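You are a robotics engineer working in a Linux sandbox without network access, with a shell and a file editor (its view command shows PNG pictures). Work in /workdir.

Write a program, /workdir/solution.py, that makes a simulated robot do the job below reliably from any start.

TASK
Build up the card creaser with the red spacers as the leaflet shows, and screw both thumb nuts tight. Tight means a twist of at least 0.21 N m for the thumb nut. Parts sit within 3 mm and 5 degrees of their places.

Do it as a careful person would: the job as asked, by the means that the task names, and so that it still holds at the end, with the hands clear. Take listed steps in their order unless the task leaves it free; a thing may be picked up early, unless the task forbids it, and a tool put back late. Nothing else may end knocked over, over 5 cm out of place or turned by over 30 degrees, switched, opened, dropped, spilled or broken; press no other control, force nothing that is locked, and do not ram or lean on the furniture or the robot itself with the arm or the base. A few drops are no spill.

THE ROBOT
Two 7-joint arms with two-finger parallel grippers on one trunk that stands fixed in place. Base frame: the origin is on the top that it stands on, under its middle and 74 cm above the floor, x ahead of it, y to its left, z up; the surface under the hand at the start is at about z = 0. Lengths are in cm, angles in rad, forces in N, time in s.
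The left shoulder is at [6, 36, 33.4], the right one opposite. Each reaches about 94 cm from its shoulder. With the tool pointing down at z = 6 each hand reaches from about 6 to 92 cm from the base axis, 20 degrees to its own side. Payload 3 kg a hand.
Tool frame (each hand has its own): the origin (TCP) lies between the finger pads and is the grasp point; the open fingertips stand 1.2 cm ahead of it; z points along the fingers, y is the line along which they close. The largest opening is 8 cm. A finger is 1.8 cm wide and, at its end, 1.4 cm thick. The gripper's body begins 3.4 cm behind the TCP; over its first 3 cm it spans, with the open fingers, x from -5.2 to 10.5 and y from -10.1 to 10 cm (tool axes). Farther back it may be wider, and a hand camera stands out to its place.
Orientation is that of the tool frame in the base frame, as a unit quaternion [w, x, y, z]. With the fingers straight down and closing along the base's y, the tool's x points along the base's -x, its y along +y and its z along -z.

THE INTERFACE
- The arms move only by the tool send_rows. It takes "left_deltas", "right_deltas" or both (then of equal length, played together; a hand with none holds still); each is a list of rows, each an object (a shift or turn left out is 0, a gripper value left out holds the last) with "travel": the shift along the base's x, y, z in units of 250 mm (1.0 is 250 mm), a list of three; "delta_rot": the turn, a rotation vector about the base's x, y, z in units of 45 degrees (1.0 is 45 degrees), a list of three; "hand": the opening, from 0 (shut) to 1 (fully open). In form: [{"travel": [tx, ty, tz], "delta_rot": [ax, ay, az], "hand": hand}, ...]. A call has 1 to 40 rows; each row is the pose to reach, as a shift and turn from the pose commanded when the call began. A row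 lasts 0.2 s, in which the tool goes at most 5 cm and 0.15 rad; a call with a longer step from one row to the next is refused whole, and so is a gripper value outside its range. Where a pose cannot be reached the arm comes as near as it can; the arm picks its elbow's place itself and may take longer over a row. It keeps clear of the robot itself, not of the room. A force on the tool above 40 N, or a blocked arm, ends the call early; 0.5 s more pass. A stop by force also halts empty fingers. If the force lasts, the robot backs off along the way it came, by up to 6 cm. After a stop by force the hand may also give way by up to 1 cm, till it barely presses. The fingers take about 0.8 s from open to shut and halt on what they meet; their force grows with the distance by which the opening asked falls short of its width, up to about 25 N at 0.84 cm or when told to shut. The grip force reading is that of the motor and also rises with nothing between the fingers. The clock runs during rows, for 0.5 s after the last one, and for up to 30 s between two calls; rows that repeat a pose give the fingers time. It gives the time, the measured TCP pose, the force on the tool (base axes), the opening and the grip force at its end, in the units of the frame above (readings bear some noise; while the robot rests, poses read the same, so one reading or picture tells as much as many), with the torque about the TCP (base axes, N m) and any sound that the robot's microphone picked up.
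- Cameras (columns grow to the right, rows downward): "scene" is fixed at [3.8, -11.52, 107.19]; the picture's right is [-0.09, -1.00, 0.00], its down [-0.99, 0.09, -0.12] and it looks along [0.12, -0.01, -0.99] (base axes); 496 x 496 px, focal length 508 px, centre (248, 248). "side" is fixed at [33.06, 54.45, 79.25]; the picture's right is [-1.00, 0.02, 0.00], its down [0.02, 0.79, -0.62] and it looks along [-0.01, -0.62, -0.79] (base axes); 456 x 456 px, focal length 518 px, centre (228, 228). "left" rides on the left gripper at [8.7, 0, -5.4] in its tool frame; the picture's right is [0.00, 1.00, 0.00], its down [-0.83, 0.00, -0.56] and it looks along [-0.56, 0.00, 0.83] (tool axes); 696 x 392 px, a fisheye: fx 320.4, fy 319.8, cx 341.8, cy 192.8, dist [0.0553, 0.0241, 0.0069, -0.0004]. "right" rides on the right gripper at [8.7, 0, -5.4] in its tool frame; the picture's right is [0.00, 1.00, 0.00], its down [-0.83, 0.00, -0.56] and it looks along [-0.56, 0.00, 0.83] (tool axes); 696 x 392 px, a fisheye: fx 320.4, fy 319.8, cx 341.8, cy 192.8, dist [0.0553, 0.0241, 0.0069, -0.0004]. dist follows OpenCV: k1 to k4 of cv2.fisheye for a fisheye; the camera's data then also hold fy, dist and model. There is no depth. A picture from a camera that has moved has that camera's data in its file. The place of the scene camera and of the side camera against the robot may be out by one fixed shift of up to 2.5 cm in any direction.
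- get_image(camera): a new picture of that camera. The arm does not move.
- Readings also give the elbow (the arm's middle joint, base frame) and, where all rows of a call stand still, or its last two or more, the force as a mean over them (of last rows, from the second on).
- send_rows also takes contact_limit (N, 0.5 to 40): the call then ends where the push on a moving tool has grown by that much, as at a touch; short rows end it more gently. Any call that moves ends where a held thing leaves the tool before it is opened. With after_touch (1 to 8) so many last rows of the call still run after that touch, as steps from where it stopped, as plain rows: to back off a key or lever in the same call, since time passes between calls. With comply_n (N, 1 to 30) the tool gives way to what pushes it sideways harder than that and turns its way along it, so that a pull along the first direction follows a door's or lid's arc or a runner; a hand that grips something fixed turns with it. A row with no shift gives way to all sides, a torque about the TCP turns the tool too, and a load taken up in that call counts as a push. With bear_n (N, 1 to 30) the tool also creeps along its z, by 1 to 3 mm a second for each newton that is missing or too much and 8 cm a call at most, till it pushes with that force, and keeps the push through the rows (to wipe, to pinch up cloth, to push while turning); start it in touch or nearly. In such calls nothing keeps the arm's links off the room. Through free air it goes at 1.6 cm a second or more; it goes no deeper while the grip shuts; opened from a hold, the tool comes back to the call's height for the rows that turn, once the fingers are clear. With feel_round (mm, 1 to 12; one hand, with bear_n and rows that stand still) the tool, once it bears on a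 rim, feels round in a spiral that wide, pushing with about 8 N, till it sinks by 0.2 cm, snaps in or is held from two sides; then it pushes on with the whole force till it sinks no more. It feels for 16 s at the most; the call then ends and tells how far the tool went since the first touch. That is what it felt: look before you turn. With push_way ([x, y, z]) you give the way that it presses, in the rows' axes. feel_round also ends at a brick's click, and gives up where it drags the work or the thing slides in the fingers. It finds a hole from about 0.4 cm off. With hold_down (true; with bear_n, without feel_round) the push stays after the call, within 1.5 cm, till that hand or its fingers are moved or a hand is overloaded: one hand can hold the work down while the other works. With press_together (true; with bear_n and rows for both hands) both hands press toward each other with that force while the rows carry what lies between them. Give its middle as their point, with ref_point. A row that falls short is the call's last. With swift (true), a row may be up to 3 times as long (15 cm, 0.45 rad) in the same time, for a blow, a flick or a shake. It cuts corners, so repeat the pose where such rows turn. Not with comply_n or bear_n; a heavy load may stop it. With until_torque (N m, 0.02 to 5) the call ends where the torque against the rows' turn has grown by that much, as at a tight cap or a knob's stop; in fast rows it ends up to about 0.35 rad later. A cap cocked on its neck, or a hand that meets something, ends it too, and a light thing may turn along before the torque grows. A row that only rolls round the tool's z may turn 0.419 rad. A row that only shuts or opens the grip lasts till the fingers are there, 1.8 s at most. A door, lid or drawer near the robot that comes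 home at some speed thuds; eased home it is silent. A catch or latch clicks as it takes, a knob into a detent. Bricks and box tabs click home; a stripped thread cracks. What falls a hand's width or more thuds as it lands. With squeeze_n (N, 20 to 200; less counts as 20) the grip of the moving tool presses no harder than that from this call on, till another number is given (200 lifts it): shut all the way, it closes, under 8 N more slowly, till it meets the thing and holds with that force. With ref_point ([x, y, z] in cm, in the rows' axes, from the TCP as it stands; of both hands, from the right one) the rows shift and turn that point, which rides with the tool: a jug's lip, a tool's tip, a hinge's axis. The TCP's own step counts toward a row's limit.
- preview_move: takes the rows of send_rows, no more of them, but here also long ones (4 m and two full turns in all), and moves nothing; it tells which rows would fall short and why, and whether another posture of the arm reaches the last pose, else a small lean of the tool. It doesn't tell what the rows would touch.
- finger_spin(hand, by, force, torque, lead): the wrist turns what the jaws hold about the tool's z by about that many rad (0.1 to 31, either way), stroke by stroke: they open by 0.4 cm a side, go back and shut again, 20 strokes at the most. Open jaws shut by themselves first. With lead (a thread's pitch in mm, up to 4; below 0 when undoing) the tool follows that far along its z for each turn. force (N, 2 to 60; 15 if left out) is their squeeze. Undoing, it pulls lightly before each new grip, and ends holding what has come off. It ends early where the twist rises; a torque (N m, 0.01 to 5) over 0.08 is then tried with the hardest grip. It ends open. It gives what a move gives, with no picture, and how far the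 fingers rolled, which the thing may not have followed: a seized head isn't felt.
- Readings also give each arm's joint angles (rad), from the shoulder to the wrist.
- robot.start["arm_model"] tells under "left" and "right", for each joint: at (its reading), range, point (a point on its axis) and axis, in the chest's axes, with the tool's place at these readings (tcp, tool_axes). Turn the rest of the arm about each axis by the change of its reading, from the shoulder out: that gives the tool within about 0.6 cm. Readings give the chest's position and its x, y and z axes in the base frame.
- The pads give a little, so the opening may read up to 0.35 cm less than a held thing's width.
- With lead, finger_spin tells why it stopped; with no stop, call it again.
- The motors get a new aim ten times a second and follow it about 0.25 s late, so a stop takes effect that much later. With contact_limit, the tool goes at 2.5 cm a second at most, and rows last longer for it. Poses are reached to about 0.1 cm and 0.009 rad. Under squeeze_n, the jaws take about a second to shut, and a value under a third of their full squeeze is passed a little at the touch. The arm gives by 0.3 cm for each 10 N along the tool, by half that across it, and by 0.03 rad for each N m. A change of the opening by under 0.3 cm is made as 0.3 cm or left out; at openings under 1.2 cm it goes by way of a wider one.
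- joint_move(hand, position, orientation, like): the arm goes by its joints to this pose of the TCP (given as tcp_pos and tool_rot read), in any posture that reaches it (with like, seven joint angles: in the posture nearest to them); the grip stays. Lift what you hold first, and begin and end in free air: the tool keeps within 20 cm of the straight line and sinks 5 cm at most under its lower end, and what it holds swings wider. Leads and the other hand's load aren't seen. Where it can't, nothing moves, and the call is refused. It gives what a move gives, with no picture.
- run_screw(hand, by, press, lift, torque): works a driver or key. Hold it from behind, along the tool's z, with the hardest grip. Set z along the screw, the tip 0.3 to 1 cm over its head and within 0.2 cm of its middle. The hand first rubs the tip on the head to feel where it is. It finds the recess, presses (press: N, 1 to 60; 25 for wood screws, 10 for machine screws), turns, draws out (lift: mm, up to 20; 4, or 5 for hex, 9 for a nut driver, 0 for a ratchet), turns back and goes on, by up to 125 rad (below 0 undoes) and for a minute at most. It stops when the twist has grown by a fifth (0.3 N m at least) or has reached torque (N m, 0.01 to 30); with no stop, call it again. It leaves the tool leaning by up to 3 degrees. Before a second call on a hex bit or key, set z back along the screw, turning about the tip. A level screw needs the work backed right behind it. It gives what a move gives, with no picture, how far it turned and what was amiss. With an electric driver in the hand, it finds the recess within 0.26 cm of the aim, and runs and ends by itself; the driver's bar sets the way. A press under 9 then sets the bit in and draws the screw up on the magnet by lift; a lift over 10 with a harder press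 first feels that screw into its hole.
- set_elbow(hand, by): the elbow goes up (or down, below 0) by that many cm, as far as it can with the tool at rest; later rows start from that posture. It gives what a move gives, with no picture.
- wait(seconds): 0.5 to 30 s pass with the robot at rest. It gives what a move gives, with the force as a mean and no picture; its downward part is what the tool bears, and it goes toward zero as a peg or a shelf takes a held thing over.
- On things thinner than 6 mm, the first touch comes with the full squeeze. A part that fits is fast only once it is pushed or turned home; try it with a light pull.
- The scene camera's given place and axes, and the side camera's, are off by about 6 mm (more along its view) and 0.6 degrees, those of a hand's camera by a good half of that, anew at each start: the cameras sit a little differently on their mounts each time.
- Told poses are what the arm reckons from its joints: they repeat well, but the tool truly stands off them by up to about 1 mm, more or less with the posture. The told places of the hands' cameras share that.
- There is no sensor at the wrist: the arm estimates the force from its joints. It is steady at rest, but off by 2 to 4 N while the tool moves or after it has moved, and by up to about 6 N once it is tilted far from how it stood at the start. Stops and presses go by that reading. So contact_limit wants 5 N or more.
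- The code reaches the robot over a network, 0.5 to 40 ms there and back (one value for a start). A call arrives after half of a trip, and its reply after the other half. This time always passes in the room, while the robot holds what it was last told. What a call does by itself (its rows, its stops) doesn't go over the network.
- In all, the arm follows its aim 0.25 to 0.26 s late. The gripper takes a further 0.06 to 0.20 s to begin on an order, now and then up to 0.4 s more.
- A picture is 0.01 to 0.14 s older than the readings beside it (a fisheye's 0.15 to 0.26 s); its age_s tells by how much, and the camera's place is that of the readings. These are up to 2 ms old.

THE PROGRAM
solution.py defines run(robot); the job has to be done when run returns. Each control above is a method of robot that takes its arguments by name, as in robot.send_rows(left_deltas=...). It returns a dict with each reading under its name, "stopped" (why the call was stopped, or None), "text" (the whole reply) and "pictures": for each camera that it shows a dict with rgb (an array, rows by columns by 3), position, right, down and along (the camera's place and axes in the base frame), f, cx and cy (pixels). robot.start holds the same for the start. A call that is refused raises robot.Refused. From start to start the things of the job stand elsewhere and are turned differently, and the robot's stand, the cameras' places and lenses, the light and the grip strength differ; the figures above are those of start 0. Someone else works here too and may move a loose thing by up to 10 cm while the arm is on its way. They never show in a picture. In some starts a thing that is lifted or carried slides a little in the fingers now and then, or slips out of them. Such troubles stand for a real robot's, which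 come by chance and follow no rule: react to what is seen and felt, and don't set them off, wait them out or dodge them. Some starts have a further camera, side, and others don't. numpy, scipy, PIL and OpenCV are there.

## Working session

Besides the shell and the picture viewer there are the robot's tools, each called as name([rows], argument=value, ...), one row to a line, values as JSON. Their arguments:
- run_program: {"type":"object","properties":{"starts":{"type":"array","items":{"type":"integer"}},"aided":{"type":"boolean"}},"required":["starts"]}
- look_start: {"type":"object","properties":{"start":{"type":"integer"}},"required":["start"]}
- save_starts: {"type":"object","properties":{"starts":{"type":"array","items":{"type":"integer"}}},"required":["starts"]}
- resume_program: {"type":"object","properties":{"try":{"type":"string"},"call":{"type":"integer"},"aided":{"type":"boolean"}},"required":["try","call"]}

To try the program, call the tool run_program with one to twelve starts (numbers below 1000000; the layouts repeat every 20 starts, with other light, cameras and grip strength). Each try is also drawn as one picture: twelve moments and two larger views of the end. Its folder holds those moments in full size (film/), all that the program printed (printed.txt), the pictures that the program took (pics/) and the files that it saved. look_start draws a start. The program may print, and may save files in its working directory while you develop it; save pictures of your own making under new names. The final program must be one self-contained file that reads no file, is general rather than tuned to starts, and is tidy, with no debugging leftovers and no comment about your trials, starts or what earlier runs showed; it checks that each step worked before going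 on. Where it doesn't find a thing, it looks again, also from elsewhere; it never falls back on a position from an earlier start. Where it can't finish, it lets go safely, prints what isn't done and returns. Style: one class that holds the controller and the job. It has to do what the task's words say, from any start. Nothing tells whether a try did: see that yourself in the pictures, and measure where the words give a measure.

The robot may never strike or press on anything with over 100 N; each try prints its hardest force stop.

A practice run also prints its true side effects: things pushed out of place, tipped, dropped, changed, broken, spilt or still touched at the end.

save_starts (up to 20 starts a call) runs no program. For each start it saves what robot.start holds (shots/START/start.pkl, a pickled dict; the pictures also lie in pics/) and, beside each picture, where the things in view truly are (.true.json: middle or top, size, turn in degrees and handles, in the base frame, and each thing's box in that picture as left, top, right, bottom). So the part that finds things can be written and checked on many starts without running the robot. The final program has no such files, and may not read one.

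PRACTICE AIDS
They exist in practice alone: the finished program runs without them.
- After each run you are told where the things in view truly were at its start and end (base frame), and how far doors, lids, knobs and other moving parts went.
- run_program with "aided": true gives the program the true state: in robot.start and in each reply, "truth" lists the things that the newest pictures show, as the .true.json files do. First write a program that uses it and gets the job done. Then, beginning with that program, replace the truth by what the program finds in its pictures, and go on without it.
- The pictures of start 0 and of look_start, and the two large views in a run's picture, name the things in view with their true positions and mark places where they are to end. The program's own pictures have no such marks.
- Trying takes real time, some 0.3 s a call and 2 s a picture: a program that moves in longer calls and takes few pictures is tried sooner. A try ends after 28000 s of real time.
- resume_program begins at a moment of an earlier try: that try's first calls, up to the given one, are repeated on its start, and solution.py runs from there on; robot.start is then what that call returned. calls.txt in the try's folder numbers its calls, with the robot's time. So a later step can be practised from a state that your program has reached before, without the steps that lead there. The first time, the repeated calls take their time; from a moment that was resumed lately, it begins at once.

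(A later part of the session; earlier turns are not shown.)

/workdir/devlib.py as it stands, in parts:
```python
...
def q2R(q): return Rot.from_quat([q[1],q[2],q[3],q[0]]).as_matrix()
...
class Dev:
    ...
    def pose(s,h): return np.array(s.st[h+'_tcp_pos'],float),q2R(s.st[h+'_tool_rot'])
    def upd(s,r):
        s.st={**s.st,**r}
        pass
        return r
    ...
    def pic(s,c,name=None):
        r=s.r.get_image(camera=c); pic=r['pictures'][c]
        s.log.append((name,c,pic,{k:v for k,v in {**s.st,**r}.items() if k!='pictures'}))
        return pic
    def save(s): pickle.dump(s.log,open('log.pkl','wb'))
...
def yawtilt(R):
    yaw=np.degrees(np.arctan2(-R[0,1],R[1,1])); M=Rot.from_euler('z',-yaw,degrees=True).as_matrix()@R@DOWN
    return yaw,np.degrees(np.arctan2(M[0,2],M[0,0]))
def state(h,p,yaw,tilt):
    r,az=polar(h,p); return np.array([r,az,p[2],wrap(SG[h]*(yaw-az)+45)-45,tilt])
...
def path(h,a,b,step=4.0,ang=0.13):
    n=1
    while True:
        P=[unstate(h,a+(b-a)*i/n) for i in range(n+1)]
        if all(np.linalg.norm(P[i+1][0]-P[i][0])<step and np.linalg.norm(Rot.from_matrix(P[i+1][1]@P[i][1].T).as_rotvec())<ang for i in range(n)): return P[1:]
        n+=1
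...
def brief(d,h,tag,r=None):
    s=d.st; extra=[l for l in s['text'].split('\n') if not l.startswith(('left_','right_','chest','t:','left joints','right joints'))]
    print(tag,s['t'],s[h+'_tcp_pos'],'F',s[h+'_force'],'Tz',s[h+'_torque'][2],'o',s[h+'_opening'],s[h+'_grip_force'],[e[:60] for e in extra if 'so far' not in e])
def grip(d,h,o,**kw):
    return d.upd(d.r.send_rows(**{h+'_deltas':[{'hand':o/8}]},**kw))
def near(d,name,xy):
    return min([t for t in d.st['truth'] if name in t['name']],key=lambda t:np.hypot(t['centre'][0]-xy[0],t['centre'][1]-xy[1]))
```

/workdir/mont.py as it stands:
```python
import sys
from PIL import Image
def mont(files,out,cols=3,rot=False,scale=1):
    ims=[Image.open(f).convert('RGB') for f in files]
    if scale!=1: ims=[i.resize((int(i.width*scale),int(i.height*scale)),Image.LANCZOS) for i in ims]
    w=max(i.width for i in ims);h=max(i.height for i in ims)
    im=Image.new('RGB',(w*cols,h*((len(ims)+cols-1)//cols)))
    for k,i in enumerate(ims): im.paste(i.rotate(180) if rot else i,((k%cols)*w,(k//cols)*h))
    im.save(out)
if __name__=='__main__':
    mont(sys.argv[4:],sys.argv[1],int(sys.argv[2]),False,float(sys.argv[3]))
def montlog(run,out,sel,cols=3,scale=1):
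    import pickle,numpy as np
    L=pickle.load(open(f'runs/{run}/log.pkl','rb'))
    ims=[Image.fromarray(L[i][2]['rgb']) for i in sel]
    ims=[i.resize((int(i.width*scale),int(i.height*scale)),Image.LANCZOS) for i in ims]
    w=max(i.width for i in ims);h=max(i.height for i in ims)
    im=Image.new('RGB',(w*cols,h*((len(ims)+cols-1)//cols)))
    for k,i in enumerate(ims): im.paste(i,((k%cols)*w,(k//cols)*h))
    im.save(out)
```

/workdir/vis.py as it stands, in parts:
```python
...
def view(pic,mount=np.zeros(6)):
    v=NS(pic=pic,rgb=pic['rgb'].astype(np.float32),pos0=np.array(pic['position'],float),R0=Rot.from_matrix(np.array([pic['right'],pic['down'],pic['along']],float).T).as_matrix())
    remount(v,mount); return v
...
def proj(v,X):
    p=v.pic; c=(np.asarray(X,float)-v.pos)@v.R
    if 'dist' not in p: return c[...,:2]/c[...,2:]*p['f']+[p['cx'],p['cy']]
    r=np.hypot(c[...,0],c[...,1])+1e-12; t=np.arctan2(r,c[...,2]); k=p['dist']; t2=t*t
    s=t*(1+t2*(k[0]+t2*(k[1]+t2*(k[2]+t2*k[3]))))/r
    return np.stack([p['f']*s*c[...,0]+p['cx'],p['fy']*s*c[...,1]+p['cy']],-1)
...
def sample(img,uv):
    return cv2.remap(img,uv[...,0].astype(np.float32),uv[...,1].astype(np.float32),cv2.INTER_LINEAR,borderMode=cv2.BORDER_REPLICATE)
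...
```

```bash
cd /workdir; tail -1 runs/010_start0/calls.txt; cat > solution.py <<'EOF'
import sys,time; sys.path.insert(0,'/workdir')
from devlib import *
np.set_printoptions(precision=2,suppress=True)
def run(robot):
    d=Dev(robot); h='left'
    L=np.array([23.48,-0.125])
    def nut():
        d.pic(h); t=near(d,'nut',L); return t['yaw'],t['centre'][2]
    grip(d,h,0); d.upd(robot.wait(seconds=.5)); print(d.st['left_torque'],yawtilt(d.pose(h)[1])[0],nut())
    for i in range(14):
        d.upd(robot.send_rows(left_deltas=[{'delta_rot':[0,0,-0.5/45]}]*3)); print(i,d.st['left_torque'][2],round(yawtilt(d.pose(h)[1])[0],1),nut() if i%2 else '')
    grip(d,h,4.2)
    for tq in (0.3,0.4,0.5,0.7,1.0):
        r=d.upd(robot.finger_spin(hand=h,by=6,lead=1.25,torque=tq)); brief(d,h,f'spin {tq}'); print(nut())
EOF
```

```text
316 447.2 s get_image
```

resume_program(try="010_start0", call=316, aided=true)

```text
start 0: the program ran to its end; ended at 636 s after 35 calls; force stops 0; side effects: none; picture: runs/011_start0/film.png
truly, at the start (base frame, cm): steel collar middle [15.7, 0.8, 0.6], turned 99.0 degrees; creasing wheel middle [17.5, 22.4, 0.8], turned 59.0 degrees; long spacer middle [38.2, 26.4, 2.4], turned -80.0 degrees; creasing wheel middle [32.6, 14.7, 0.8], turned -110.0 degrees; steel collar middle [33.4, -7.4, 0.6], turned 88.0 degrees; steel collar middle [25.2, 13.5, 0.6], turned 100.0 degrees; rubber roller middle [40.4, -9.9, 0.8], turned -103.0 degrees; long spacer middle [29.6, -45.7, 2.4], turned 34.0 degrees; rubber roller middle [30.6, -14.4, 0.8], turned 89.0 degrees; steel collar middle [9.5, -24.1, 0.6], turned -140.0 degrees; shaft bridge middle [35.4, -23.8, 0.5], turned 29.0 degrees; thumb nut middle [13.7, -14.2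, 0.9], turned -8.0 degrees; thumb nut middle [33.0, -36.5, 0.9], turned -2.0 degrees; creaser leaflet middle [57.3, -10.5, 13.3], turned -90.0 degrees; short spacer middle [25.0, -35.0, 1.6], turned -90.0 degrees
truly, at the end (base frame, cm): steel collar middle [15.7, 0.8, 0.6], turned 99.0 degrees; creasing wheel middle [17.5, 22.4, 0.8], turned 59.0 degrees; long spacer middle [23.5, -0.2, 6.6], turned -169.0 degrees; creasing wheel middle [23.5, -0.1, 3.4], turned -47.0 degrees; steel collar middle [23.5, -0.2, 11.2], turned 102.0 degrees; rubber roller middle [23.5, -0.2, 9.8], turned -104.0 degrees; long spacer middle [29.6, -45.7, 2.4], turned 34.0 degrees; rubber roller middle [23.5, -5.8, 2.2], turned -148.0 degrees; steel collar middle [9.5, -24.1, 0.6], turned -140.0 degrees; shaft bridge middle [23.5, -2.9, 12.4], turned 90.0 degrees; thumb nut middle [23.5, -0.1, 13.8], turned -12.0 degrees; thumb nut middle [33.0, -36.5, 0.9], turned -2.0 degrees; short spacer middle [25.0, 29.0, 1.6], turned -90.0 degrees; creaser leaflet middle [57.3, -10.5, 13.3], turned -90.0 degrees; short spacer middle [25.0, -35.0, 1.6], turned -90.0 degrees
[0.11, 0.13, -0.07] -111.6005946620969 (-6.0, 13.8)
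0 0.07 -111.8 
1 0.25 -111.9 (-6.0, 13.8)
2 0.11 -112.6 
3 0.23 -113.2 (-6.0, 13.8)
4 0.16 -113.8 
5 0.04 -113.9 (-7.0, 13.8)
6 0.23 -114.5 
7 0.08 -115.0 (-7.0, 13.8)
8 0.08 -115.6 
9 0.06 -116.2 (-8.0, 13.8)
10 -0.02 -116.4 
11 0.14 -117.0 (-8.0, 13.8)
12 0.17 -117.6 
13 0.2 -118.1 (-8.0, 13.8)
spin 0.3 511.4 [23.65, -0.15, 14.66] F [0.4, -0.2, -1.2] Tz -0.05 o 4.18 0.1 ['fingers rolled: 4.171', 'strokes: 7', 'stopped: the twist at the wrist rose to the torque asked for']
(-10.0, 13.8)
spin 0.4 540.6 [23.58, -0.12, 14.72] F [0.1, 0.2, 0.4] Tz -0.07 o 4.23 0.1 ['fingers rolled: 2.164', 'strokes: 4', 'stopped: the twist at the wrist rose to the torque asked for']
(-10.0, 13.8)
spin 0.5 580.5 [23.57, -0.11, 14.75] F [-1.1, 1.7, -1.5] Tz -0.07 o 4.29 0.2 ['fingers rolled: 6.004', 'strokes: 6']
(-11.0, 13.8)
spin 0.7 609.4 [23.48, -0.2, 14.72] F [0.4, 0.5, -0.9] Tz -0.16 o 4.23 0.0 ['fingers rolled: 6.004', 'strokes: 4']
(-12.0, 13.8)
spin 1.0 636.2 [23.55, -0.14, 14.66] F [0.7, 1.2, -0.8] Tz -0.06 o 4.23 0.0 ['fingers rolled: 3.176', 'strokes: 4', 'stopped: it turns too hard, or the strokes slip, at about 0.']
(-12.0, 13.8)
```

```bash
cd /workdir; cat > solution.py <<'EOF'
import sys,time; sys.path.insert(0,'/workdir')
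from devlib import *
np.set_printoptions(precision=2,suppress=True)
def run(robot):
    d=Dev(robot); h='left'
    L=np.array([23.48,-0.125])
    def nut():
        d.pic(h); t=near(d,'nut',L); return t['yaw'],t['centre'][2]
    def turn(a,n):
        T=[]
        for i in range(n):
            d.upd(robot.send_rows(left_deltas=[{'delta_rot':[0,0,a/45]}])); T.append(d.st['left_torque'][2])
        print(a,'Tz',np.mean(T).round(3),np.std(T).round(2),'hand',round(yawtilt(d.pose(h)[1])[0],1),nut())
    d.upd(robot.send_rows(left_deltas=[{'travel':[0,0,-.5/25]}]))
    turn(-.5,20)
    grip(d,h,0); print(d.st['left_grip_force'])
    for k in range(3): turn(1,15)
    for k in range(10): turn(-.5,16)
    grip(d,h,4.2)
    r=d.upd(robot.finger_spin(hand=h,by=4,lead=1.25,torque=1.0)); print(r['stopped']); print(nut())
    r=d.upd(robot.finger_spin(hand=h,by=4,torque=1.0)); print(r['stopped']); print(nut())
    print(r['text'][-500:])
EOF
```

```text
(no output)
```

resume_program(try="010_start0", call=316, aided=true)

```text
start 0: the program ran to its end; ended at 671 s after 246 calls; force stops 0; side effects: none; picture: runs/012_start0/film.png
truly, at the start (base frame, cm): steel collar middle [15.7, 0.8, 0.6], turned 99.0 degrees; creasing wheel middle [17.5, 22.4, 0.8], turned 59.0 degrees; long spacer middle [38.2, 26.4, 2.4], turned -80.0 degrees; creasing wheel middle [32.6, 14.7, 0.8], turned -110.0 degrees; steel collar middle [33.4, -7.4, 0.6], turned 88.0 degrees; steel collar middle [25.2, 13.5, 0.6], turned 100.0 degrees; rubber roller middle [40.4, -9.9, 0.8], turned -103.0 degrees; long spacer middle [29.6, -45.7, 2.4], turned 34.0 degrees; rubber roller middle [30.6, -14.4, 0.8], turned 89.0 degrees; steel collar middle [9.5, -24.1, 0.6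], turned -140.0 degrees; shaft bridge middle [35.4, -23.8, 0.5], turned 29.0 degrees; thumb nut middle [13.7, -14.2, 0.9], turned -8.0 degrees; thumb nut middle [33.0, -36.5, 0.9], turned -2.0 degrees; creaser leaflet middle [57.3, -10.5, 13.3], turned -90.0 degrees; short spacer middle [25.0, -35.0, 1.6], turned -90.0 degrees
truly, at the end (base frame, cm): steel collar middle [15.7, 0.8, 0.6], turned 99.0 degrees; creasing wheel middle [17.5, 22.4, 0.8], turned 59.0 degrees; long spacer middle [23.5, -0.2, 6.6], turned -169.0 degrees; creasing wheel middle [23.5, -0.1, 3.4], turned -47.0 degrees; rubber roller middle [23.5, -0.2, 9.8], turned -104.0 degrees; long spacer middle [29.6, -45.7, 2.4], turned 34.0 degrees; rubber roller middle [23.5, -5.8, 2.2], turned -148.0 degrees; steel collar middle [9.5, -24.1, 0.6], turned -140.0 degrees; shaft bridge middle [23.5, -2.9, 12.4], turned 89.0 degrees; thumb nut middle [23.5, -0.1, 13.8], turned -12.0 degrees; thumb nut middle [33.0, -36.5, 0.9], turned -2.0 degrees; short spacer middle [25.0, 29.0, 1.6], turned -90.0 degrees; creaser leaflet middle [57.3, -10.5, 13.3], turned -90.0 degrees; short spacer middle [25.0, -35.0, 1.6], turned -90.0 degrees
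-0.5 Tz 0.025 0.06 hand -121.7 (-6.0, 13.8)
25.1
1 Tz -0.253 0.11 hand -107.0 (-2.0, 13.8)
1 Tz -0.155 0.09 hand -91.8 (13.0, 13.8)
1 Tz -0.047 0.07 hand -76.6 (28.0, 13.8)
-0.5 Tz -0.105 0.07 hand -84.7 (20.0, 13.8)
-0.5 Tz -0.095 0.07 hand -92.3 (13.0, 13.8)
-0.5 Tz -0.044 0.08 hand -100.1 (5.0, 13.8)
-0.5 Tz 0.088 0.05 hand -108.0 (-2.0, 13.8)
-0.5 Tz 0.198 0.07 hand -115.8 (-8.0, 13.8)
-0.5 Tz 0.182 0.06 hand -124.2 (-9.0, 13.8)
-0.5 Tz 0.138 0.05 hand -132.0 (-10.0, 13.8)
-0.5 Tz 0.056 0.08 hand -140.2 (-10.0, 13.8)
-0.5 Tz 0.126 0.17 hand -147.7 (-11.0, 13.8)
-0.5 Tz 0.158 0.1 hand -156.0 (-12.0, 13.8)
None
(-12.0, 13.8)
None
(-12.0, 13.8)

right_tcp_pos: [39.99, -46.0, 44.96]
right_tool_rot: [0.0, 0.0, 1.0, 0.0]
right_force: [-0.7, 0.3, -2.5]
right_mean force: [-0.7, 0.39, -2.56]
right_torque: [0.06, -0.04, -0.21]
right_opening: 8.0
right_grip_force: 0.1
right_joint angles: [-0.246, -0.651, -0.031, 2.379, -0.017, 1.414, -0.267]
right_elbow: [-6.31, -33.19, 63.51]
chest position: [-0.02, 0.01, 33.4]
chest axes: [[1.0, 0.0, 0.0], [0.0, 1.0, 0.0], [0.0, 0.0, 1.0]]
stops so far: 1, the hardest at 40 N
fingers rolled: 3.997
strokes: 5
```

```bash
cd /workdir; python3 -c "
import pickle,numpy as np
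from mont import *
from devlib import *
L=pickle.load(open('runs/005_start3/log.pkl','rb'))
for i,(n,c,p,s) in enumerate(L[:16]): print(i,n,c,s[c+'_tcp_pos'],np.round(yawtilt(q2R(s[c+'_tool_rot']))),s[c+'_joint angles'])
montlog('005_start3','v/a.png',range(6),2,1)
s=pickle.load(open('shots/0/start.pkl','rb')); print(s['arm_model']['left']['range'])
for i in range(20):
    s=pickle.load(open(f'shots/{i}/start.pkl','rb')); print(i,s['left_tcp_pos'],s['right_tcp_pos'],s['left_tool_rot'],s['chest position'],list(s['pictures']))
"
```

```text
0 survey left [44.04, 37.98, 32.01] [-0. 15.] [0.075, -0.339, -0.115, 2.421, -0.044, 1.318, -0.016]
1 survey left [41.95, 14.03, 32.03] [ 0. 15.] [0.3, -0.23, 0.185, 2.316, 0.168, 1.295, 0.417]
2 survey left [32.02, 12.03, 31.97] [-0. 15.] [0.386, -0.476, 0.257, 2.536, 0.272, 1.297, 0.497]
3 survey left [29.96, 8.07, 32.03] [-180.    0.] [1.009, -0.552, -0.136, 2.637, -0.087, 1.056, -2.204]
4 survey left [24.02, 4.0, 32.02] [-90.  15.] [0.735, -0.426, 0.351, 2.484, 0.012, 1.283, -0.534]
5 survey left [19.99, -5.99, 32.01] [-90.  15.] [0.768, -0.171, 0.489, 2.236, 0.0, 1.309, -0.328]
6 base left [24.01, -2.95, 24.01] [-90.   0.] [0.749, -0.237, 0.394, 2.574, 0.124, 0.792, -0.527]
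7 base left [23.97, -3.1, 18.01] [-90.   0.] [0.728, -0.091, 0.421, 2.618, 0.059, 0.607, -0.475]
8 base left [24.03, -2.94, 17.96] [-135.   -0.] [0.773, -0.091, 0.37, 2.623, 0.068, 0.604, -1.264]
9 base left [24.02, -3.03, 18.0] [180.  -0.] [0.819, -0.091, 0.325, 2.623, 0.059, 0.6, -2.051]
10 base left [24.01, -3.05, 18.0] [135.   0.] [0.859, -0.087, 0.286, 2.62, 0.042, 0.606, -2.815]
11 base left [23.99, -3.02, 18.08] [-45.   0.] [0.656, -0.096, 0.492, 2.616, 0.089, 0.616, 0.281]
12 base left [23.99, -3.04, 17.97] [-0. -0.] [0.597, -0.098, 0.553, 2.621, 0.086, 0.606, 1.075]
13 base left [23.98, -3.03, 17.94] [35. -0.] [0.552, -0.099, 0.6, 2.62, 0.091, 0.609, 1.684]
14 base left [30.08, -2.97, 24.08] [ 0. 20.] [0.525, -0.03, 0.394, 2.328, 0.333, 1.082, 0.73]
15 base left [23.95, 7.03, 16.94] [-90. -15.] [1.066, -0.363, -0.021, 3.023, 0.452, 0.283, -0.948]
[[-2.86234, 2.86234], [-1.72788, 1.72788], [-2.86234, 2.86234], [0.10472, 3.03687], [-2.86234, 2.86234], [-0.57596, 3.12414], [-3.64774, 2.07694]]
0 [55.28, 4.64, 37.3] [40.89, -45.41, 36.56] [0.0, 0.0, 1.0, 0.0] [-0.02, 0.01, 33.4] ['scene', 'right', 'left', 'side']
1 [44.58, 50.26, 34.84] [53.56, -3.35, 40.24] [0.001, 0.0, 1.0, 0.0] [0.01, -0.01, 33.4] ['scene', 'right', 'left', 'side']
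2 [59.56, 6.15, 32.26] [45.69, -45.48, 30.58] [0.0, 0.0, 1.0, 0.0] [-0.0, -0.04, 33.4] ['scene', 'right', 'left', 'side']
3 [42.04, 32.72, 39.82] [51.39, -10.42, 35.5] [0.0, 0.0, 1.0, 0.0] [-0.01, 0.01, 33.4] ['scene', 'right', 'left', 'side']
4 [61.83, 10.15, 31.95] [46.34, -32.78, 33.61] [0.0, 0.0, 1.0, 0.0] [-0.01, 0.01, 33.4] ['scene', 'right', 'left', 'side']
5 [50.04, 13.02, 35.56] [60.22, -29.29, 34.87] [0.0, 0.0, 1.0, 0.0] [0.01, -0.01, 33.4] ['scene', 'right', 'left', 'side']
6 [55.8, 4.46, 30.17] [43.88, -30.07, 36.76] [0.0, 0.0, 1.0, 0.0] [0.01, -0.01, 33.42] ['scene', 'right', 'left', 'side']
7 [55.69, 11.91, 39.1] [44.18, -32.08, 40.1] [-0.001, -0.001, 1.0, 0.0] [-0.02, -0.01, 33.4] ['scene', 'right', 'left', 'side']
8 [54.52, -4.74, 37.55] [53.68, -44.73, 34.89] [0.0, 0.0, 1.0, 0.0] [-0.01, 0.0, 33.41] ['scene', 'right', 'left', 'side']
9 [54.42, 12.21, 34.21] [56.44, -40.31, 34.29] [0.0, 0.0, 1.0, 0.0] [-0.01, 0.01, 33.39] ['scene', 'right', 'left', 'side']
10 [48.41, 23.64, 35.97] [56.47, -23.62, 35.98] [0.0, -0.002, 1.0, -0.002] [0.0, 0.01, 33.39] ['scene', 'right', 'left', 'side']
11 [55.37, 8.27, 32.57] [43.97, -29.85, 36.06] [0.0, 0.0, 1.0, 0.0] [0.01, -0.0, 33.4] ['scene', 'right', 'left', 'side']
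12 [48.06, 19.01, 32.17] [51.49, -25.01, 40.44] [0.0, 0.0, 1.0, 0.0] [-0.01, 0.01, 33.39] ['scene', 'right', 'left', 'side']
13 [37.58, 51.08, 40.85] [57.32, -36.01, 38.93] [0.0, 0.001, 1.0, 0.0] [-0.0, -0.01, 33.4] ['scene', 'right', 'left', 'side']
14 [55.43, -7.66, 31.29] [30.15, -42.09, 33.72] [-0.001, -0.001, 1.0, 0.0] [-0.02, -0.0, 33.41] ['scene', 'right', 'left', 'side']
15 [53.39, 14.6, 29.85] [61.59, -28.81, 35.82] [0.001, 0.001, 1.0, 0.0] [-0.0, -0.01, 33.41] ['scene', 'right', 'left', 'side']
16 [53.93, 21.54, 40.72] [58.39, -16.15, 39.58] [0.0, 0.0, 1.0, 0.0] [-0.01, -0.01, 33.42] ['scene', 'right', 'left', 'side']
17 [61.68, 22.77, 37.93] [53.1, -37.95, 32.81] [0.0, 0.0, 1.0, 0.0] [0.01, -0.01, 33.39] ['scene', 'right', 'left', 'side']
18 [56.98, 15.97, 40.06] [44.2, -26.19, 39.97] [0.0, 0.0, 1.0, -0.001] [-0.01, -0.01, 33.4] ['scene', 'right', 'left', 'side']
19 [43.64, 51.01, 34.44] [66.49, -6.92, 29.95] [-0.001, 0.001, 1.0, 0.0] [-0.01, -0.02, 33.39] ['scene', 'right', 'left', 'side']
```

View /workdir/v/a.png

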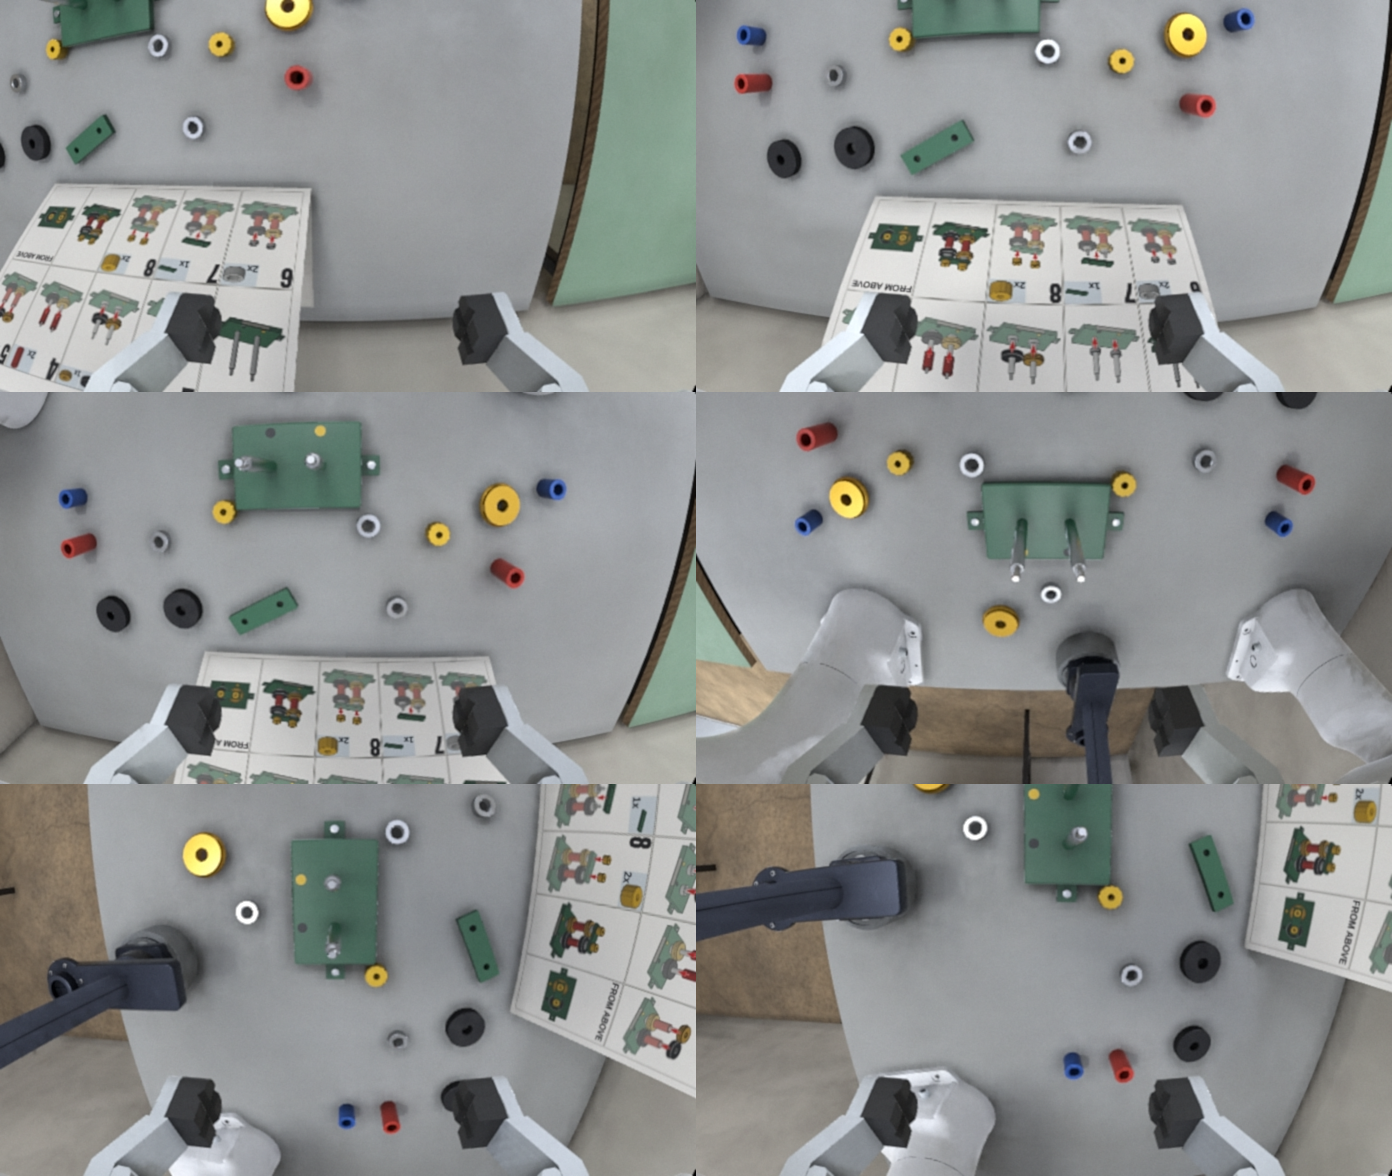

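```bash
cd /workdir; python3 -c "
import pickle,numpy as np,cv2
from PIL import Image
L=pickle.load(open('runs/007_start0/log.pkl','rb'))
print([(i,l[0]) for i,l in enumerate(L) if l[0] and ('hover' in l[0] or 'over' in l[0])])
M=pickle.load(open('runs/009_start0/log.pkl','rb')); N=pickle.load(open('runs/010_start0/log.pkl','rb'))
H=[l for l in L if l[0] and 'hover' in l[0]]
sel=[H[0],H[1],H[2],H[3],[l for l in M if l[0]=='hover'][0],[l for l in N if l[0]=='hover'][0]]
ims=[cv2.resize(l[2]['rgb'][130:392,212:472],None,fx=2,fy=2,interpolation=cv2.INTER_CUBIC) for l in sel]
Image.fromarray(np.vstack([np.hstack(ims[:3]),np.hstack(ims[3:])])).save('v/a.png')
"
```

```text
[(0, 'collar over'), (3, 'collar hover'), (7, 'roller over'), (10, 'roller hover'), (14, 'wheel over'), (17, 'wheel hover'), (21, 'long over'), (24, 'long hover'), (28, 'roller over'), (31, 'roller hover'), (35, 'collar over'), (38, 'collar hover'), (42, 'bridge over'), (45, 'bridge hover'), (49, 'nut over'), (52, 'nut hover')]
```

View /workdir/v/a.png

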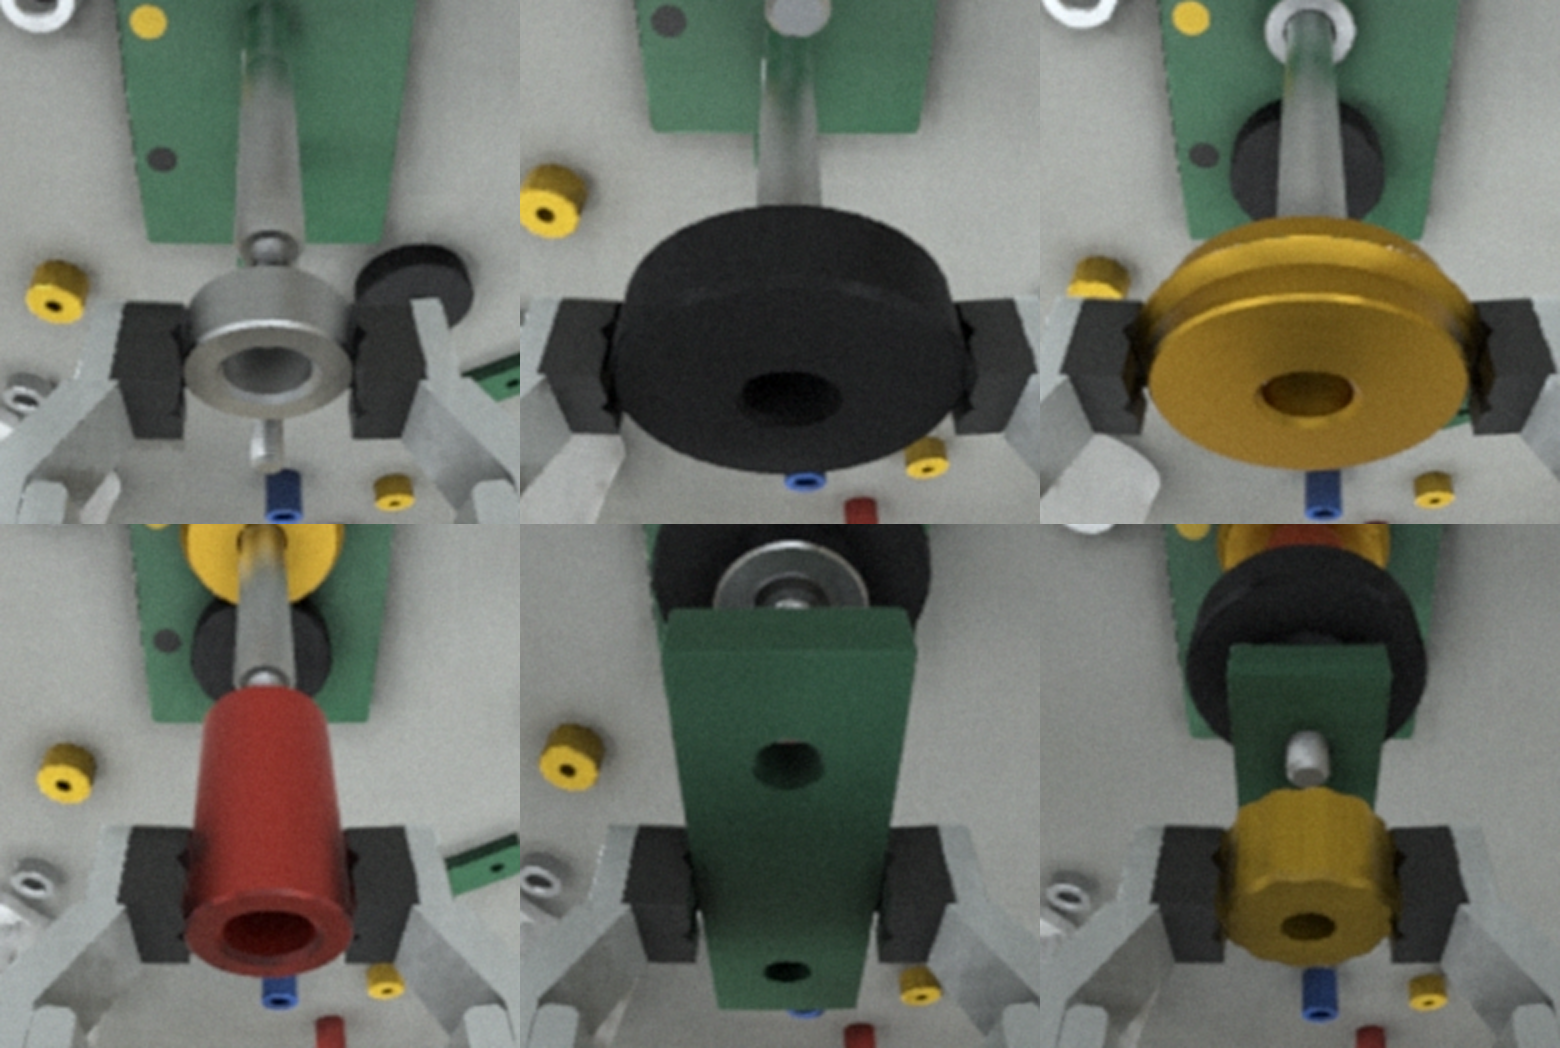

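```bash
cd /workdir; mkdir -p src; cat > src/00_head.py <<'EOF'
"""Builds up the card creaser as its leaflet shows and tightens both thumb nuts.

Lengths are in cm, angles in rad and forces in N, all in the robot's base frame.
"""
from types import SimpleNamespace as Record

import cv2
import numpy as np
from scipy.optimize import least_squares
from scipy.spatial.transform import Rotation

# The leaflet's steps: what goes on the shaft at the yellow dot and on the one at the black dot.
STEPS = [("collar", "collar"), ("wheel", "roller"), ("spacer", "spacer"), ("wheel", "roller"),
         ("collar", "collar"), ("bridge",), ("nut", "nut")]

# Half the width between the jaws, half the length, height, radius of the bore, and colour.
KINDS = {
    "collar": Record(radius=1.4, reach=1.4, height=1.2, bore=0.72, colour="steel"),
    "wheel": Record(radius=2.8, reach=2.8, height=1.6, bore=0.72, colour="yellow"),
    "roller": Record(radius=2.8, reach=2.8, height=1.6, bore=0.72, colour="black"),
    "spacer": Record(radius=1.3, reach=1.3, height=4.8, bore=0.72, colour="red"),
    "short spacer": Record(radius=1.3, reach=1.3, height=3.2, bore=0.72, colour="blue"),
    "bridge": Record(radius=1.5, reach=4.7, height=1.0, bore=0.46, colour="green"),
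    "nut": Record(radius=1.4, reach=1.4, height=1.8, bore=0.42, colour="yellow"),
}

# The creaser's base in its own frame: y runs from the black dot's shaft to the yellow dot's.
PLATE = np.array([4.905, 7.40, 1.4])
SHAFT_Y = 2.85
SHAFT_TIP = 13.6
DOT = Record(x=-3.895, radius=0.59)
SCREW = Record(y=8.67, z=0.72, radius=0.495)
LEAFLET = Record(half_width=21.0, height=26.5, lean=0.55)

# The gripper as boxes in the tool frame (x, y, z from and to): palm, motor, camera, camera stalk.
HAND_BOXES = np.array([[-2.2, 2.2, -10.2, 10.2, -10.5, -3.4], [-5.2, -2.0, -1.9, 1.9, -8.0, -4.1],
                       [6.6, 10.7, -1.9, 1.9, -7.6, -3.3], [2.0, 8.0, -0.8, 0.8, -10.0, -5.5]])
# A finger's thickness, with the stretch of the tool's z over which it holds.
FINGER = [(1.4, -0.7, 1.2), (2.0, -2.0, -0.7), (2.6, -3.4, -2.0)]
SIDE = {"left": 1, "right": -1}
UP = np.array([0.0, 0.0, 1.0])

# Poses of the left hand (x, y, z, yaw and tilt in degrees); the right hand takes their mirror images.
PARK = (37, 46, 46, 0, 0)
LOOKOUTS = [(36, 24, 34, 0, 20), (26, 6, 34, -180, 10), (20, -8, 34, -90, 20)]
MORE_LOOKOUTS = [(14, -18, 32, -90, 15), (42, 2, 36, 0, 25), (40, 40, 34, -180, 5)]


class Setback(Exception):
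    """A step did not work out as planned."""


EOF
cat > src/10_motion.py <<'EOF'
class CreaserBuilder:
    """The controller and the job."""

    def __init__(self, robot):
        self.robot = robot
        self.state = dict(robot.start)
        self.arms = robot.start["arm_model"]
        self.chest = np.array(robot.start["chest position"], float)
        self.mounts = {hand: np.zeros(6) for hand in SIDE}
        self.parts = []
        self.base = None
        self.leaflet = None
        self.stacks = [[], []]
        self.held = None

    # ---------------------------------------------------------------- geometry

    @staticmethod
    def turn(axis, angle):
        """Rotation matrices about a vector, for one angle or an array of them."""
        return Rotation.from_rotvec(np.multiply.outer(angle, np.asarray(axis, float))).as_matrix()

    @classmethod
    def tool_axes(cls, yaw, tilt=0.0):
        """The tool pointing down, leant about its closing line (camera side up) and turned about z."""
        return cls.turn(UP, yaw) @ cls.turn([0, 1, 0], tilt) @ np.diag([-1.0, 1.0, -1.0])

    @staticmethod
    def heading(direction):
        return np.arctan2(direction[..., 1], direction[..., 0])

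    # ---------------------------------------------------------------- the arms' model

    def forward(self, hand, joints):
        """Points and axes of all joints, and the tool's pose, for each row of joint angles."""
        arm = self.arms[hand]
        axes = np.tile(np.eye(3), (len(joints), 1, 1))
        origin = np.tile(self.chest, (len(joints), 1))
        points, lines = [], []
        for point, line, angle in zip(np.array(arm["point"]), np.array(arm["axis"]), (joints - arm["at"]).T):
            points.append(axes @ point + origin)
            lines.append(axes @ line)
            axes = axes @ self.turn(line / np.linalg.norm(line), angle)
            origin = points[-1] - axes @ point
        return (np.stack(points, 1), np.stack(lines, 1), axes @ arm["tcp"] + origin,
                axes @ np.transpose(arm["tool_axes"]))

    def inverse(self, hand, places, axes, swing=0.0, start=None):
        """Joint angles for tool poses with the elbow swung out by a set angle, and which of them are reached."""
        low, high = np.transpose(self.arms[hand]["range"]) + [[0.06], [-0.06]]
        if start is None:
            bearing = self.heading(places - 20 * axes[:, :, 2] - self.forward(hand, np.zeros((1, 7)))[0][0, 1])
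            roll = SIDE[hand] * (self.heading(axes[:, :, 1]) - np.pi / 2 - bearing)
            start = np.tile([0.0, 0.3, 0.0, 2.2, 0.0, 1.0, 0.0], (len(places), 1))
            start[:, 0] = -SIDE[hand] * bearing
            start[:, 2] = swing
            start[:, 6] = (roll + 1.25 * np.pi) % (2 * np.pi) - 1.25 * np.pi
        joints = start
        for _ in range(20):
            points, lines, tcp, tool = self.forward(hand, joints)
            error = np.hstack([(places - tcp) / 30, Rotation.from_matrix(axes @ tool.swapaxes(1, 2)).as_rotvec()])
            if np.abs(error).max() < 1e-4:
                break
            rates = np.concatenate([np.cross(lines, tcp[:, None] - points) / 30, lines], 2)
            rates[:, 2] = 0
            step = (rates @ np.linalg.solve(rates.swapaxes(1, 2) @ rates + 1e-3 * np.eye(6), error[..., None]))[..., 0]
            joints = np.clip(joints + step / np.maximum(1, np.abs(step).max(1, keepdims=True) / 0.5), low, high)
        return joints, np.linalg.norm(error, axis=1) < 3e-3

    def arm_balls(self, hand, joints):
        """Balls (x, y, z, radius) that cover an arm: six for the upper arm, then elbow to wrist, then the hand."""
        points, lines, tcp, tool = self.forward(hand, joints)
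        shoulder, upper, elbow, wrist = points[:, 1], points[:, 2], points[:, 3], points[:, 4]
        forearm = lines[:, 4] * np.sign(np.sum(lines[:, 4] * (wrist - elbow), 1, keepdims=True))
        balls = [(shoulder + k * lines[:, 1], 6) for k in (-7, 0, 7)]
        balls += [(shoulder + k * (upper - shoulder), 6) for k in (0.25, 0.5, 0.75)]
        balls += [(elbow + k * lines[:, 3], 6) for k in (-5.5, 0, 5.5)]
        balls += [(wrist - back * forearm + aside * lines[:, 5], radius) for back, aside, radius in
                  [(32, 0, 6), (26, 0, 6), (20, 0, 6), (14, 6, 4.5), (7, 8.5, 4.5), (0, 8, 5.5), (0, 0, 5.3)]]
        balls += [(tcp + tool @ place, radius) for place, radius in
                  [([0, 0, -25.2], 4.5), ([0, 0, -20.7], 5), ([0, 0, -14.5], 4.8), ([-4.5, 4.5, -12.5], 3),
                   ([0, 0, -2], 11)]]
        return np.stack([np.c_[centre, np.full(len(joints), radius)] for centre, radius in balls], 1)

    @staticmethod
    def trunk_balls():
        """Balls that cover the camera post and the feet of both arms."""
        balls = [(0, 0, z, 4.5) for z in (1, 4)] + [(x, 0, 8.5, 3) for x in (-7, -3, 1, 5)]
        balls += [(-0.37 * k, 0, 10 + k, 2.7) for k in range(0, 70, 4)]
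        for y in (36, -36):
            balls += [(6, y, z, radius) for z, radius in [(1, 7.5), (7, 6.8), (14, 6), (20, 6), (26, 6), (33, 6)]]
            balls += [(x, y + aside, 1.5, 6) for x in (-3, 2) for aside in (-3.5, 3.5)] + [(-2, y, 6, 6.5)]
        return np.array(balls, float)

    def robot_balls(self, hand):
        """What one hand must keep clear of: the trunk and the other arm."""
        other = self.other(hand)
        return np.vstack([self.trunk_balls(), self.arm_balls(other, self.joints(other)[None])[0]])

    @staticmethod
    def box_gap(places, axes, boxes, balls):
        """For each tool pose, the least distance from boxes in the tool frame to any ball."""
        local = ((balls[:, :3] - places[:, None]) @ axes).astype(np.float32)
        gaps = [np.linalg.norm(np.maximum(np.maximum(box[0::2] - local, local - box[1::2]), 0), axis=2)
                for box in np.asarray(boxes, np.float32)]
        return (np.min(gaps, 0) - balls[:, 3]).min(1)

    @staticmethod
    def finger_boxes(opening):
        return [[-0.95, 0.95, *sorted([side * opening / 2, side * (opening / 2 + thick)]), back, front]
                for side in (1, -1) for thick, back, front in FINGER]

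    def hand_gap(self, places, axes, opening, balls):
        """The room that the gripper has to spare beyond its margins, for each tool pose."""
        corners = np.array([[x, y, z] for box in HAND_BOXES for x in box[:2] for y in box[2:4] for z in box[4:]])
        lowest = (places[:, 2:] + axes[:, 2] @ corners.T).min(1)
        return np.minimum.reduce([self.box_gap(places, axes, HAND_BOXES, balls) - 0.4, lowest - 0.4,
                                  2 * (self.box_gap(places, axes, self.finger_boxes(opening), balls) - 0.1)])

    def arm_gap(self, hand, joints, balls):
        """The room that the arm has to spare from elbow to wrist, for each row of joint angles."""
        arm = self.arm_balls(hand, joints)[:, 6:-1]
        gaps = np.linalg.norm(arm[:, :, None, :3] - balls[:, :3], axis=3) - arm[:, :, None, 3] - balls[:, 3]
        return np.minimum(gaps.min((1, 2)), (arm[..., 2] - arm[..., 3]).min(1)) - 0.5

    # ---------------------------------------------------------------- moving

    @staticmethod
    def other(hand):
        return "right" if hand == "left" else "left"

    def call(self, control, **arguments):
        try:
            reply = getattr(self.robot, control)(**arguments)
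        except self.robot.Refused as refusal:
            raise Setback(f"the robot refused {control}: {refusal}") from None
        self.state.update(reply)
        return reply

    def pose(self, hand):
        w, x, y, z = self.state[hand + "_tool_rot"]
        return np.array(self.state[hand + "_tcp_pos"], float), Rotation.from_quat([x, y, z, w]).as_matrix()

    def joints(self, hand):
        return np.array(self.state[hand + "_joint angles"], float)

    def opening(self, hand):
        return self.state[hand + "_opening"]

    def rows(self, hand, places, axes=None, step=2.5):
        """Rows that lead from where the tool is through the places, in straight lines."""
        origin, tool = self.pose(hand)
        turn = np.zeros(3) if axes is None else Rotation.from_matrix(axes @ tool.T).as_rotvec()
        shifts, last = [], np.zeros(3)
        for shift in np.array(places, float) - origin:
            count = int(max(np.linalg.norm(shift - last) / step, np.linalg.norm(turn) / 0.12)) + 1
            shifts += list(np.linspace(last, shift, count + 1)[1:])
            last = shift
        return [{"travel": (shift / 25).tolist(), "delta_rot": (turn * min(1, 0.12 * (k + 1) / (
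            np.linalg.norm(turn) + 1e-9)) / (np.pi / 4)).tolist()} for k, shift in enumerate(shifts)]

    def move(self, hand, places, axes=None, step=2.5, **options):
        """Moves in straight lines and returns why the move was stopped, if it was."""
        return self.call("send_rows", **{hand + "_deltas": self.rows(hand, places, axes, step)}, **options)["stopped"]

    def set_jaws(self, hand, opening):
        self.call("send_rows", **{hand + "_deltas": [{"hand": float(np.clip(opening / 8, 0, 1))}]})

    def swing_to(self, hand, joints, place=None, axes=None):
        """Goes by the joints, in legs short enough to stay on the path that was checked."""
        start = self.joints(hand)
        legs = int(np.abs(joints - start)[:6].max() / 0.8) + 1
        for leg, like in enumerate(np.linspace(start, joints, legs + 1)[1:], 1):
            tcp, tool = (value[0] for value in self.forward(hand, like[None])[2:])
            if leg == legs and place is not None:
                tcp, tool = place, axes
            x, y, z, w = Rotation.from_matrix(tool).as_quat().tolist()
            stopped = self.call("joint_move", hand=hand, position=tcp.tolist(), orientation=[w, x, y, z],
                                like=like.tolist())["stopped"]
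            if stopped:
                raise Setback(f"the {hand} arm was stopped on its way: {stopped}")

    def route(self, hand, joints, place, axes):
        """Postures on a clear way to a pose: directly, or up, across and down again."""
        balls = np.vstack([self.robot_balls(hand), self.room_balls()])
        origin, tool = self.pose(hand)
        ends = np.array([self.joints(hand), joints])
        best, best_gap = None, -np.inf
        for height in (0, 14, 22, 30, 38):
            raised = np.array([origin, place])
            raised[:, 2] = np.maximum(raised[:, 2], height)
            above, reached = self.inverse(hand, raised, np.array([tool, axes]), start=ends)
            postures = [ends[0], *above[reached & (raised[:, 2] > [origin[2] + 1, place[2] + 1])], ends[1]]
            path = np.vstack([np.linspace(a, b, int(np.abs(b - a).max() / 0.06) + 2)
                              for a, b in zip(postures, postures[1:])])
            tcp, tools = self.forward(hand, path)[2:]
            boxes = [*HAND_BOXES, *self.finger_boxes(self.opening(hand)), *self.load_boxes(hand)]
            gaps = np.minimum.reduce([self.box_gap(tcp, tools, boxes, balls), self.arm_gap(hand, path, balls),
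                                      tcp[:, 2] - 5])
            apart = np.minimum(*[np.linalg.norm((tcp - end)[:, :2], axis=1) for end in (tcp[0], tcp[-1])])
            gap = (gaps - np.minimum(2.5, min(gaps[0], gaps[-1], 1.0) - 0.3 + 0.25 * apart)).min()
            if gap >= 0:
                return postures[1:]
            if gap > best_gap and gaps.min() > min(gaps[0], gaps[-1], 0.6) - 0.3:
                best, best_gap = postures[1:], gap
        if best is None:
            raise Setback(f"the {hand} arm has no clear way to {np.round(place)}")
        return best

    def travel(self, hand, place, axes, joints=None):
        """Takes the tool through free air to a pose."""
        place = np.array(place, float)
        if joints is None:
            (joints,), (reached,) = self.inverse(hand, place[None], axes[None])
            if not reached:
                raise Setback(f"the {hand} hand does not reach {np.round(place)}")
        for posture in self.route(hand, joints, place, axes)[:-1]:
            self.swing_to(hand, posture)
        self.swing_to(hand, joints, place, axes)
        if np.linalg.norm(self.pose(hand)[0] - place) > 1:
            raise Setback(f"the {hand} hand fell short of {np.round(place)}")

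    def take_post(self, hand, post):
        """Goes to one of the fixed poses for parking and looking."""
        x, y, z, yaw, tilt = post
        place = np.array([x, SIDE[hand] * y, z], float)
        axes = self.tool_axes(np.radians(SIDE[hand] * yaw), np.radians(tilt))
        here, tool = self.pose(hand)
        if np.linalg.norm(here - place) > 0.5 or np.abs(tool - axes).max() > 0.05:
            self.travel(hand, place, axes)

EOF
cat > build.sh <<'EOF'
cat src/*.py > core.py
EOF
sh build.sh
cat > rec.py <<'EOF'
import pickle, time, numpy as np
class Rec:
    "robot proxy that logs pictures and calls"
    def __init__(s,robot): s.r=robot; s.start=robot.start; s.Refused=robot.Refused; s.log=[]; s.calls=[]; s.tag=''; s.st=dict(robot.start); s.n=0; s.info=None
    def __getattr__(s,name):
        f=getattr(s.r,name)
        def g(**kw):
            t=time.time(); s.n+=1
            try: r=f(**kw)
            except s.Refused as e: s.calls.append((name,kw,{'refused':str(e)},time.time()-t)); raise
            s.st.update(r); lite={k:v for k,v in s.st.items() if k not in('pictures','arm_model')}
            s.calls.append((name,kw,{k:v for k,v in r.items() if k not in('pictures','truth')},time.time()-t))
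            if name=='get_image': s.log.append((s.tag,kw['camera'],r['pictures'][kw['camera']],{**lite,'call':s.n,'info':s.info() if s.info else None}))
            return r
        return g
    def save(s): pickle.dump(s.log,open('log.pkl','wb')); pickle.dump(s.calls,open('calls.pkl','wb'))
EOF
cat > solution.py <<'EOF'
import sys,time; sys.path.insert(0,'/workdir')
from core import *
from rec import Rec
class T(CreaserBuilder):
    def room_balls(s): return np.array([(x,y,z,3.) for x,z in ((46,3),(50,10),(54,17),(58,24)) for y in range(-40,41,4)]+[(23.5,y,z,2.) for y in range(-16,11,2) for z in (4,8,12)])[:, :]*1.0 if s.base is None else np.array([(46+.55*z,y,z,2.) for z in range(0,27,4) for y in range(-40,41,4)])
    def load_boxes(s,h): return []
    def shot(s,h,tag): s.robot.tag=tag; s.call('wait',seconds=.5); return s.call('get_image',camera=h)
def run(robot):
    t0=time.time(); r=Rec(robot); b=T(r); V=[]
    try:
        for h in sorted(SIDE,key=lambda h:-SIDE[h]*b.pose(h)[0][1]): b.take_post(h,PARK)
        for h in SIDE:
            for p in LOOKOUTS+MORE_LOOKOUTS:
                try: b.take_post(h,p); V.append(b.shot(h,'survey'))
                except Setback as e: print(h,p,e)
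            import vis
            v=vis.view(V[1]['pictures']['left'])
            g=np.stack(np.meshgrid(np.arange(10,40,.2),np.arange(-25,20,.2),indexing='ij'),-1); X=np.dstack([g,np.full(g.shape[:2],1.2)])
            f=vis.sample(v.rgb,vis.proj(v,X)); m=((f[...,1]-f[...,0])/f.sum(2)>.06).astype(np.uint8); m=cv2.morphologyEx(cv2.morphologyEx(m,cv2.MORPH_CLOSE,np.ones((13,13))),cv2.MORPH_OPEN,np.ones((25,25)))
            c=np.array(cv2.minAreaRect(g[m>0].astype(np.float32))[0]); b.base=c; s=SIDE[h]
            b.take_post(h,(c[0],c[1]*s-2.85,26,-90,0)); b.shot(h,'base')
            for p in [(c[0],c[1]*s+2.85,17.5,-90,0),(c[0],c[1]*s-2.85,17.5,-90,0),(c[0],c[1]*s-2.85,19,-180,0),(c[0]+2,c[1]*s-2.85,19,0,0)]:
                try: b.take_post(h,p); b.shot(h,'base')
                except Setback as e: print(h,np.round(p),e)
            b.take_post(h,PARK); b.base=None
    finally:
        r.save(); print('real',round(time.time()-t0),time.strftime('%X'),'base',c.round(1))
EOF
```

```text
(no output)
```

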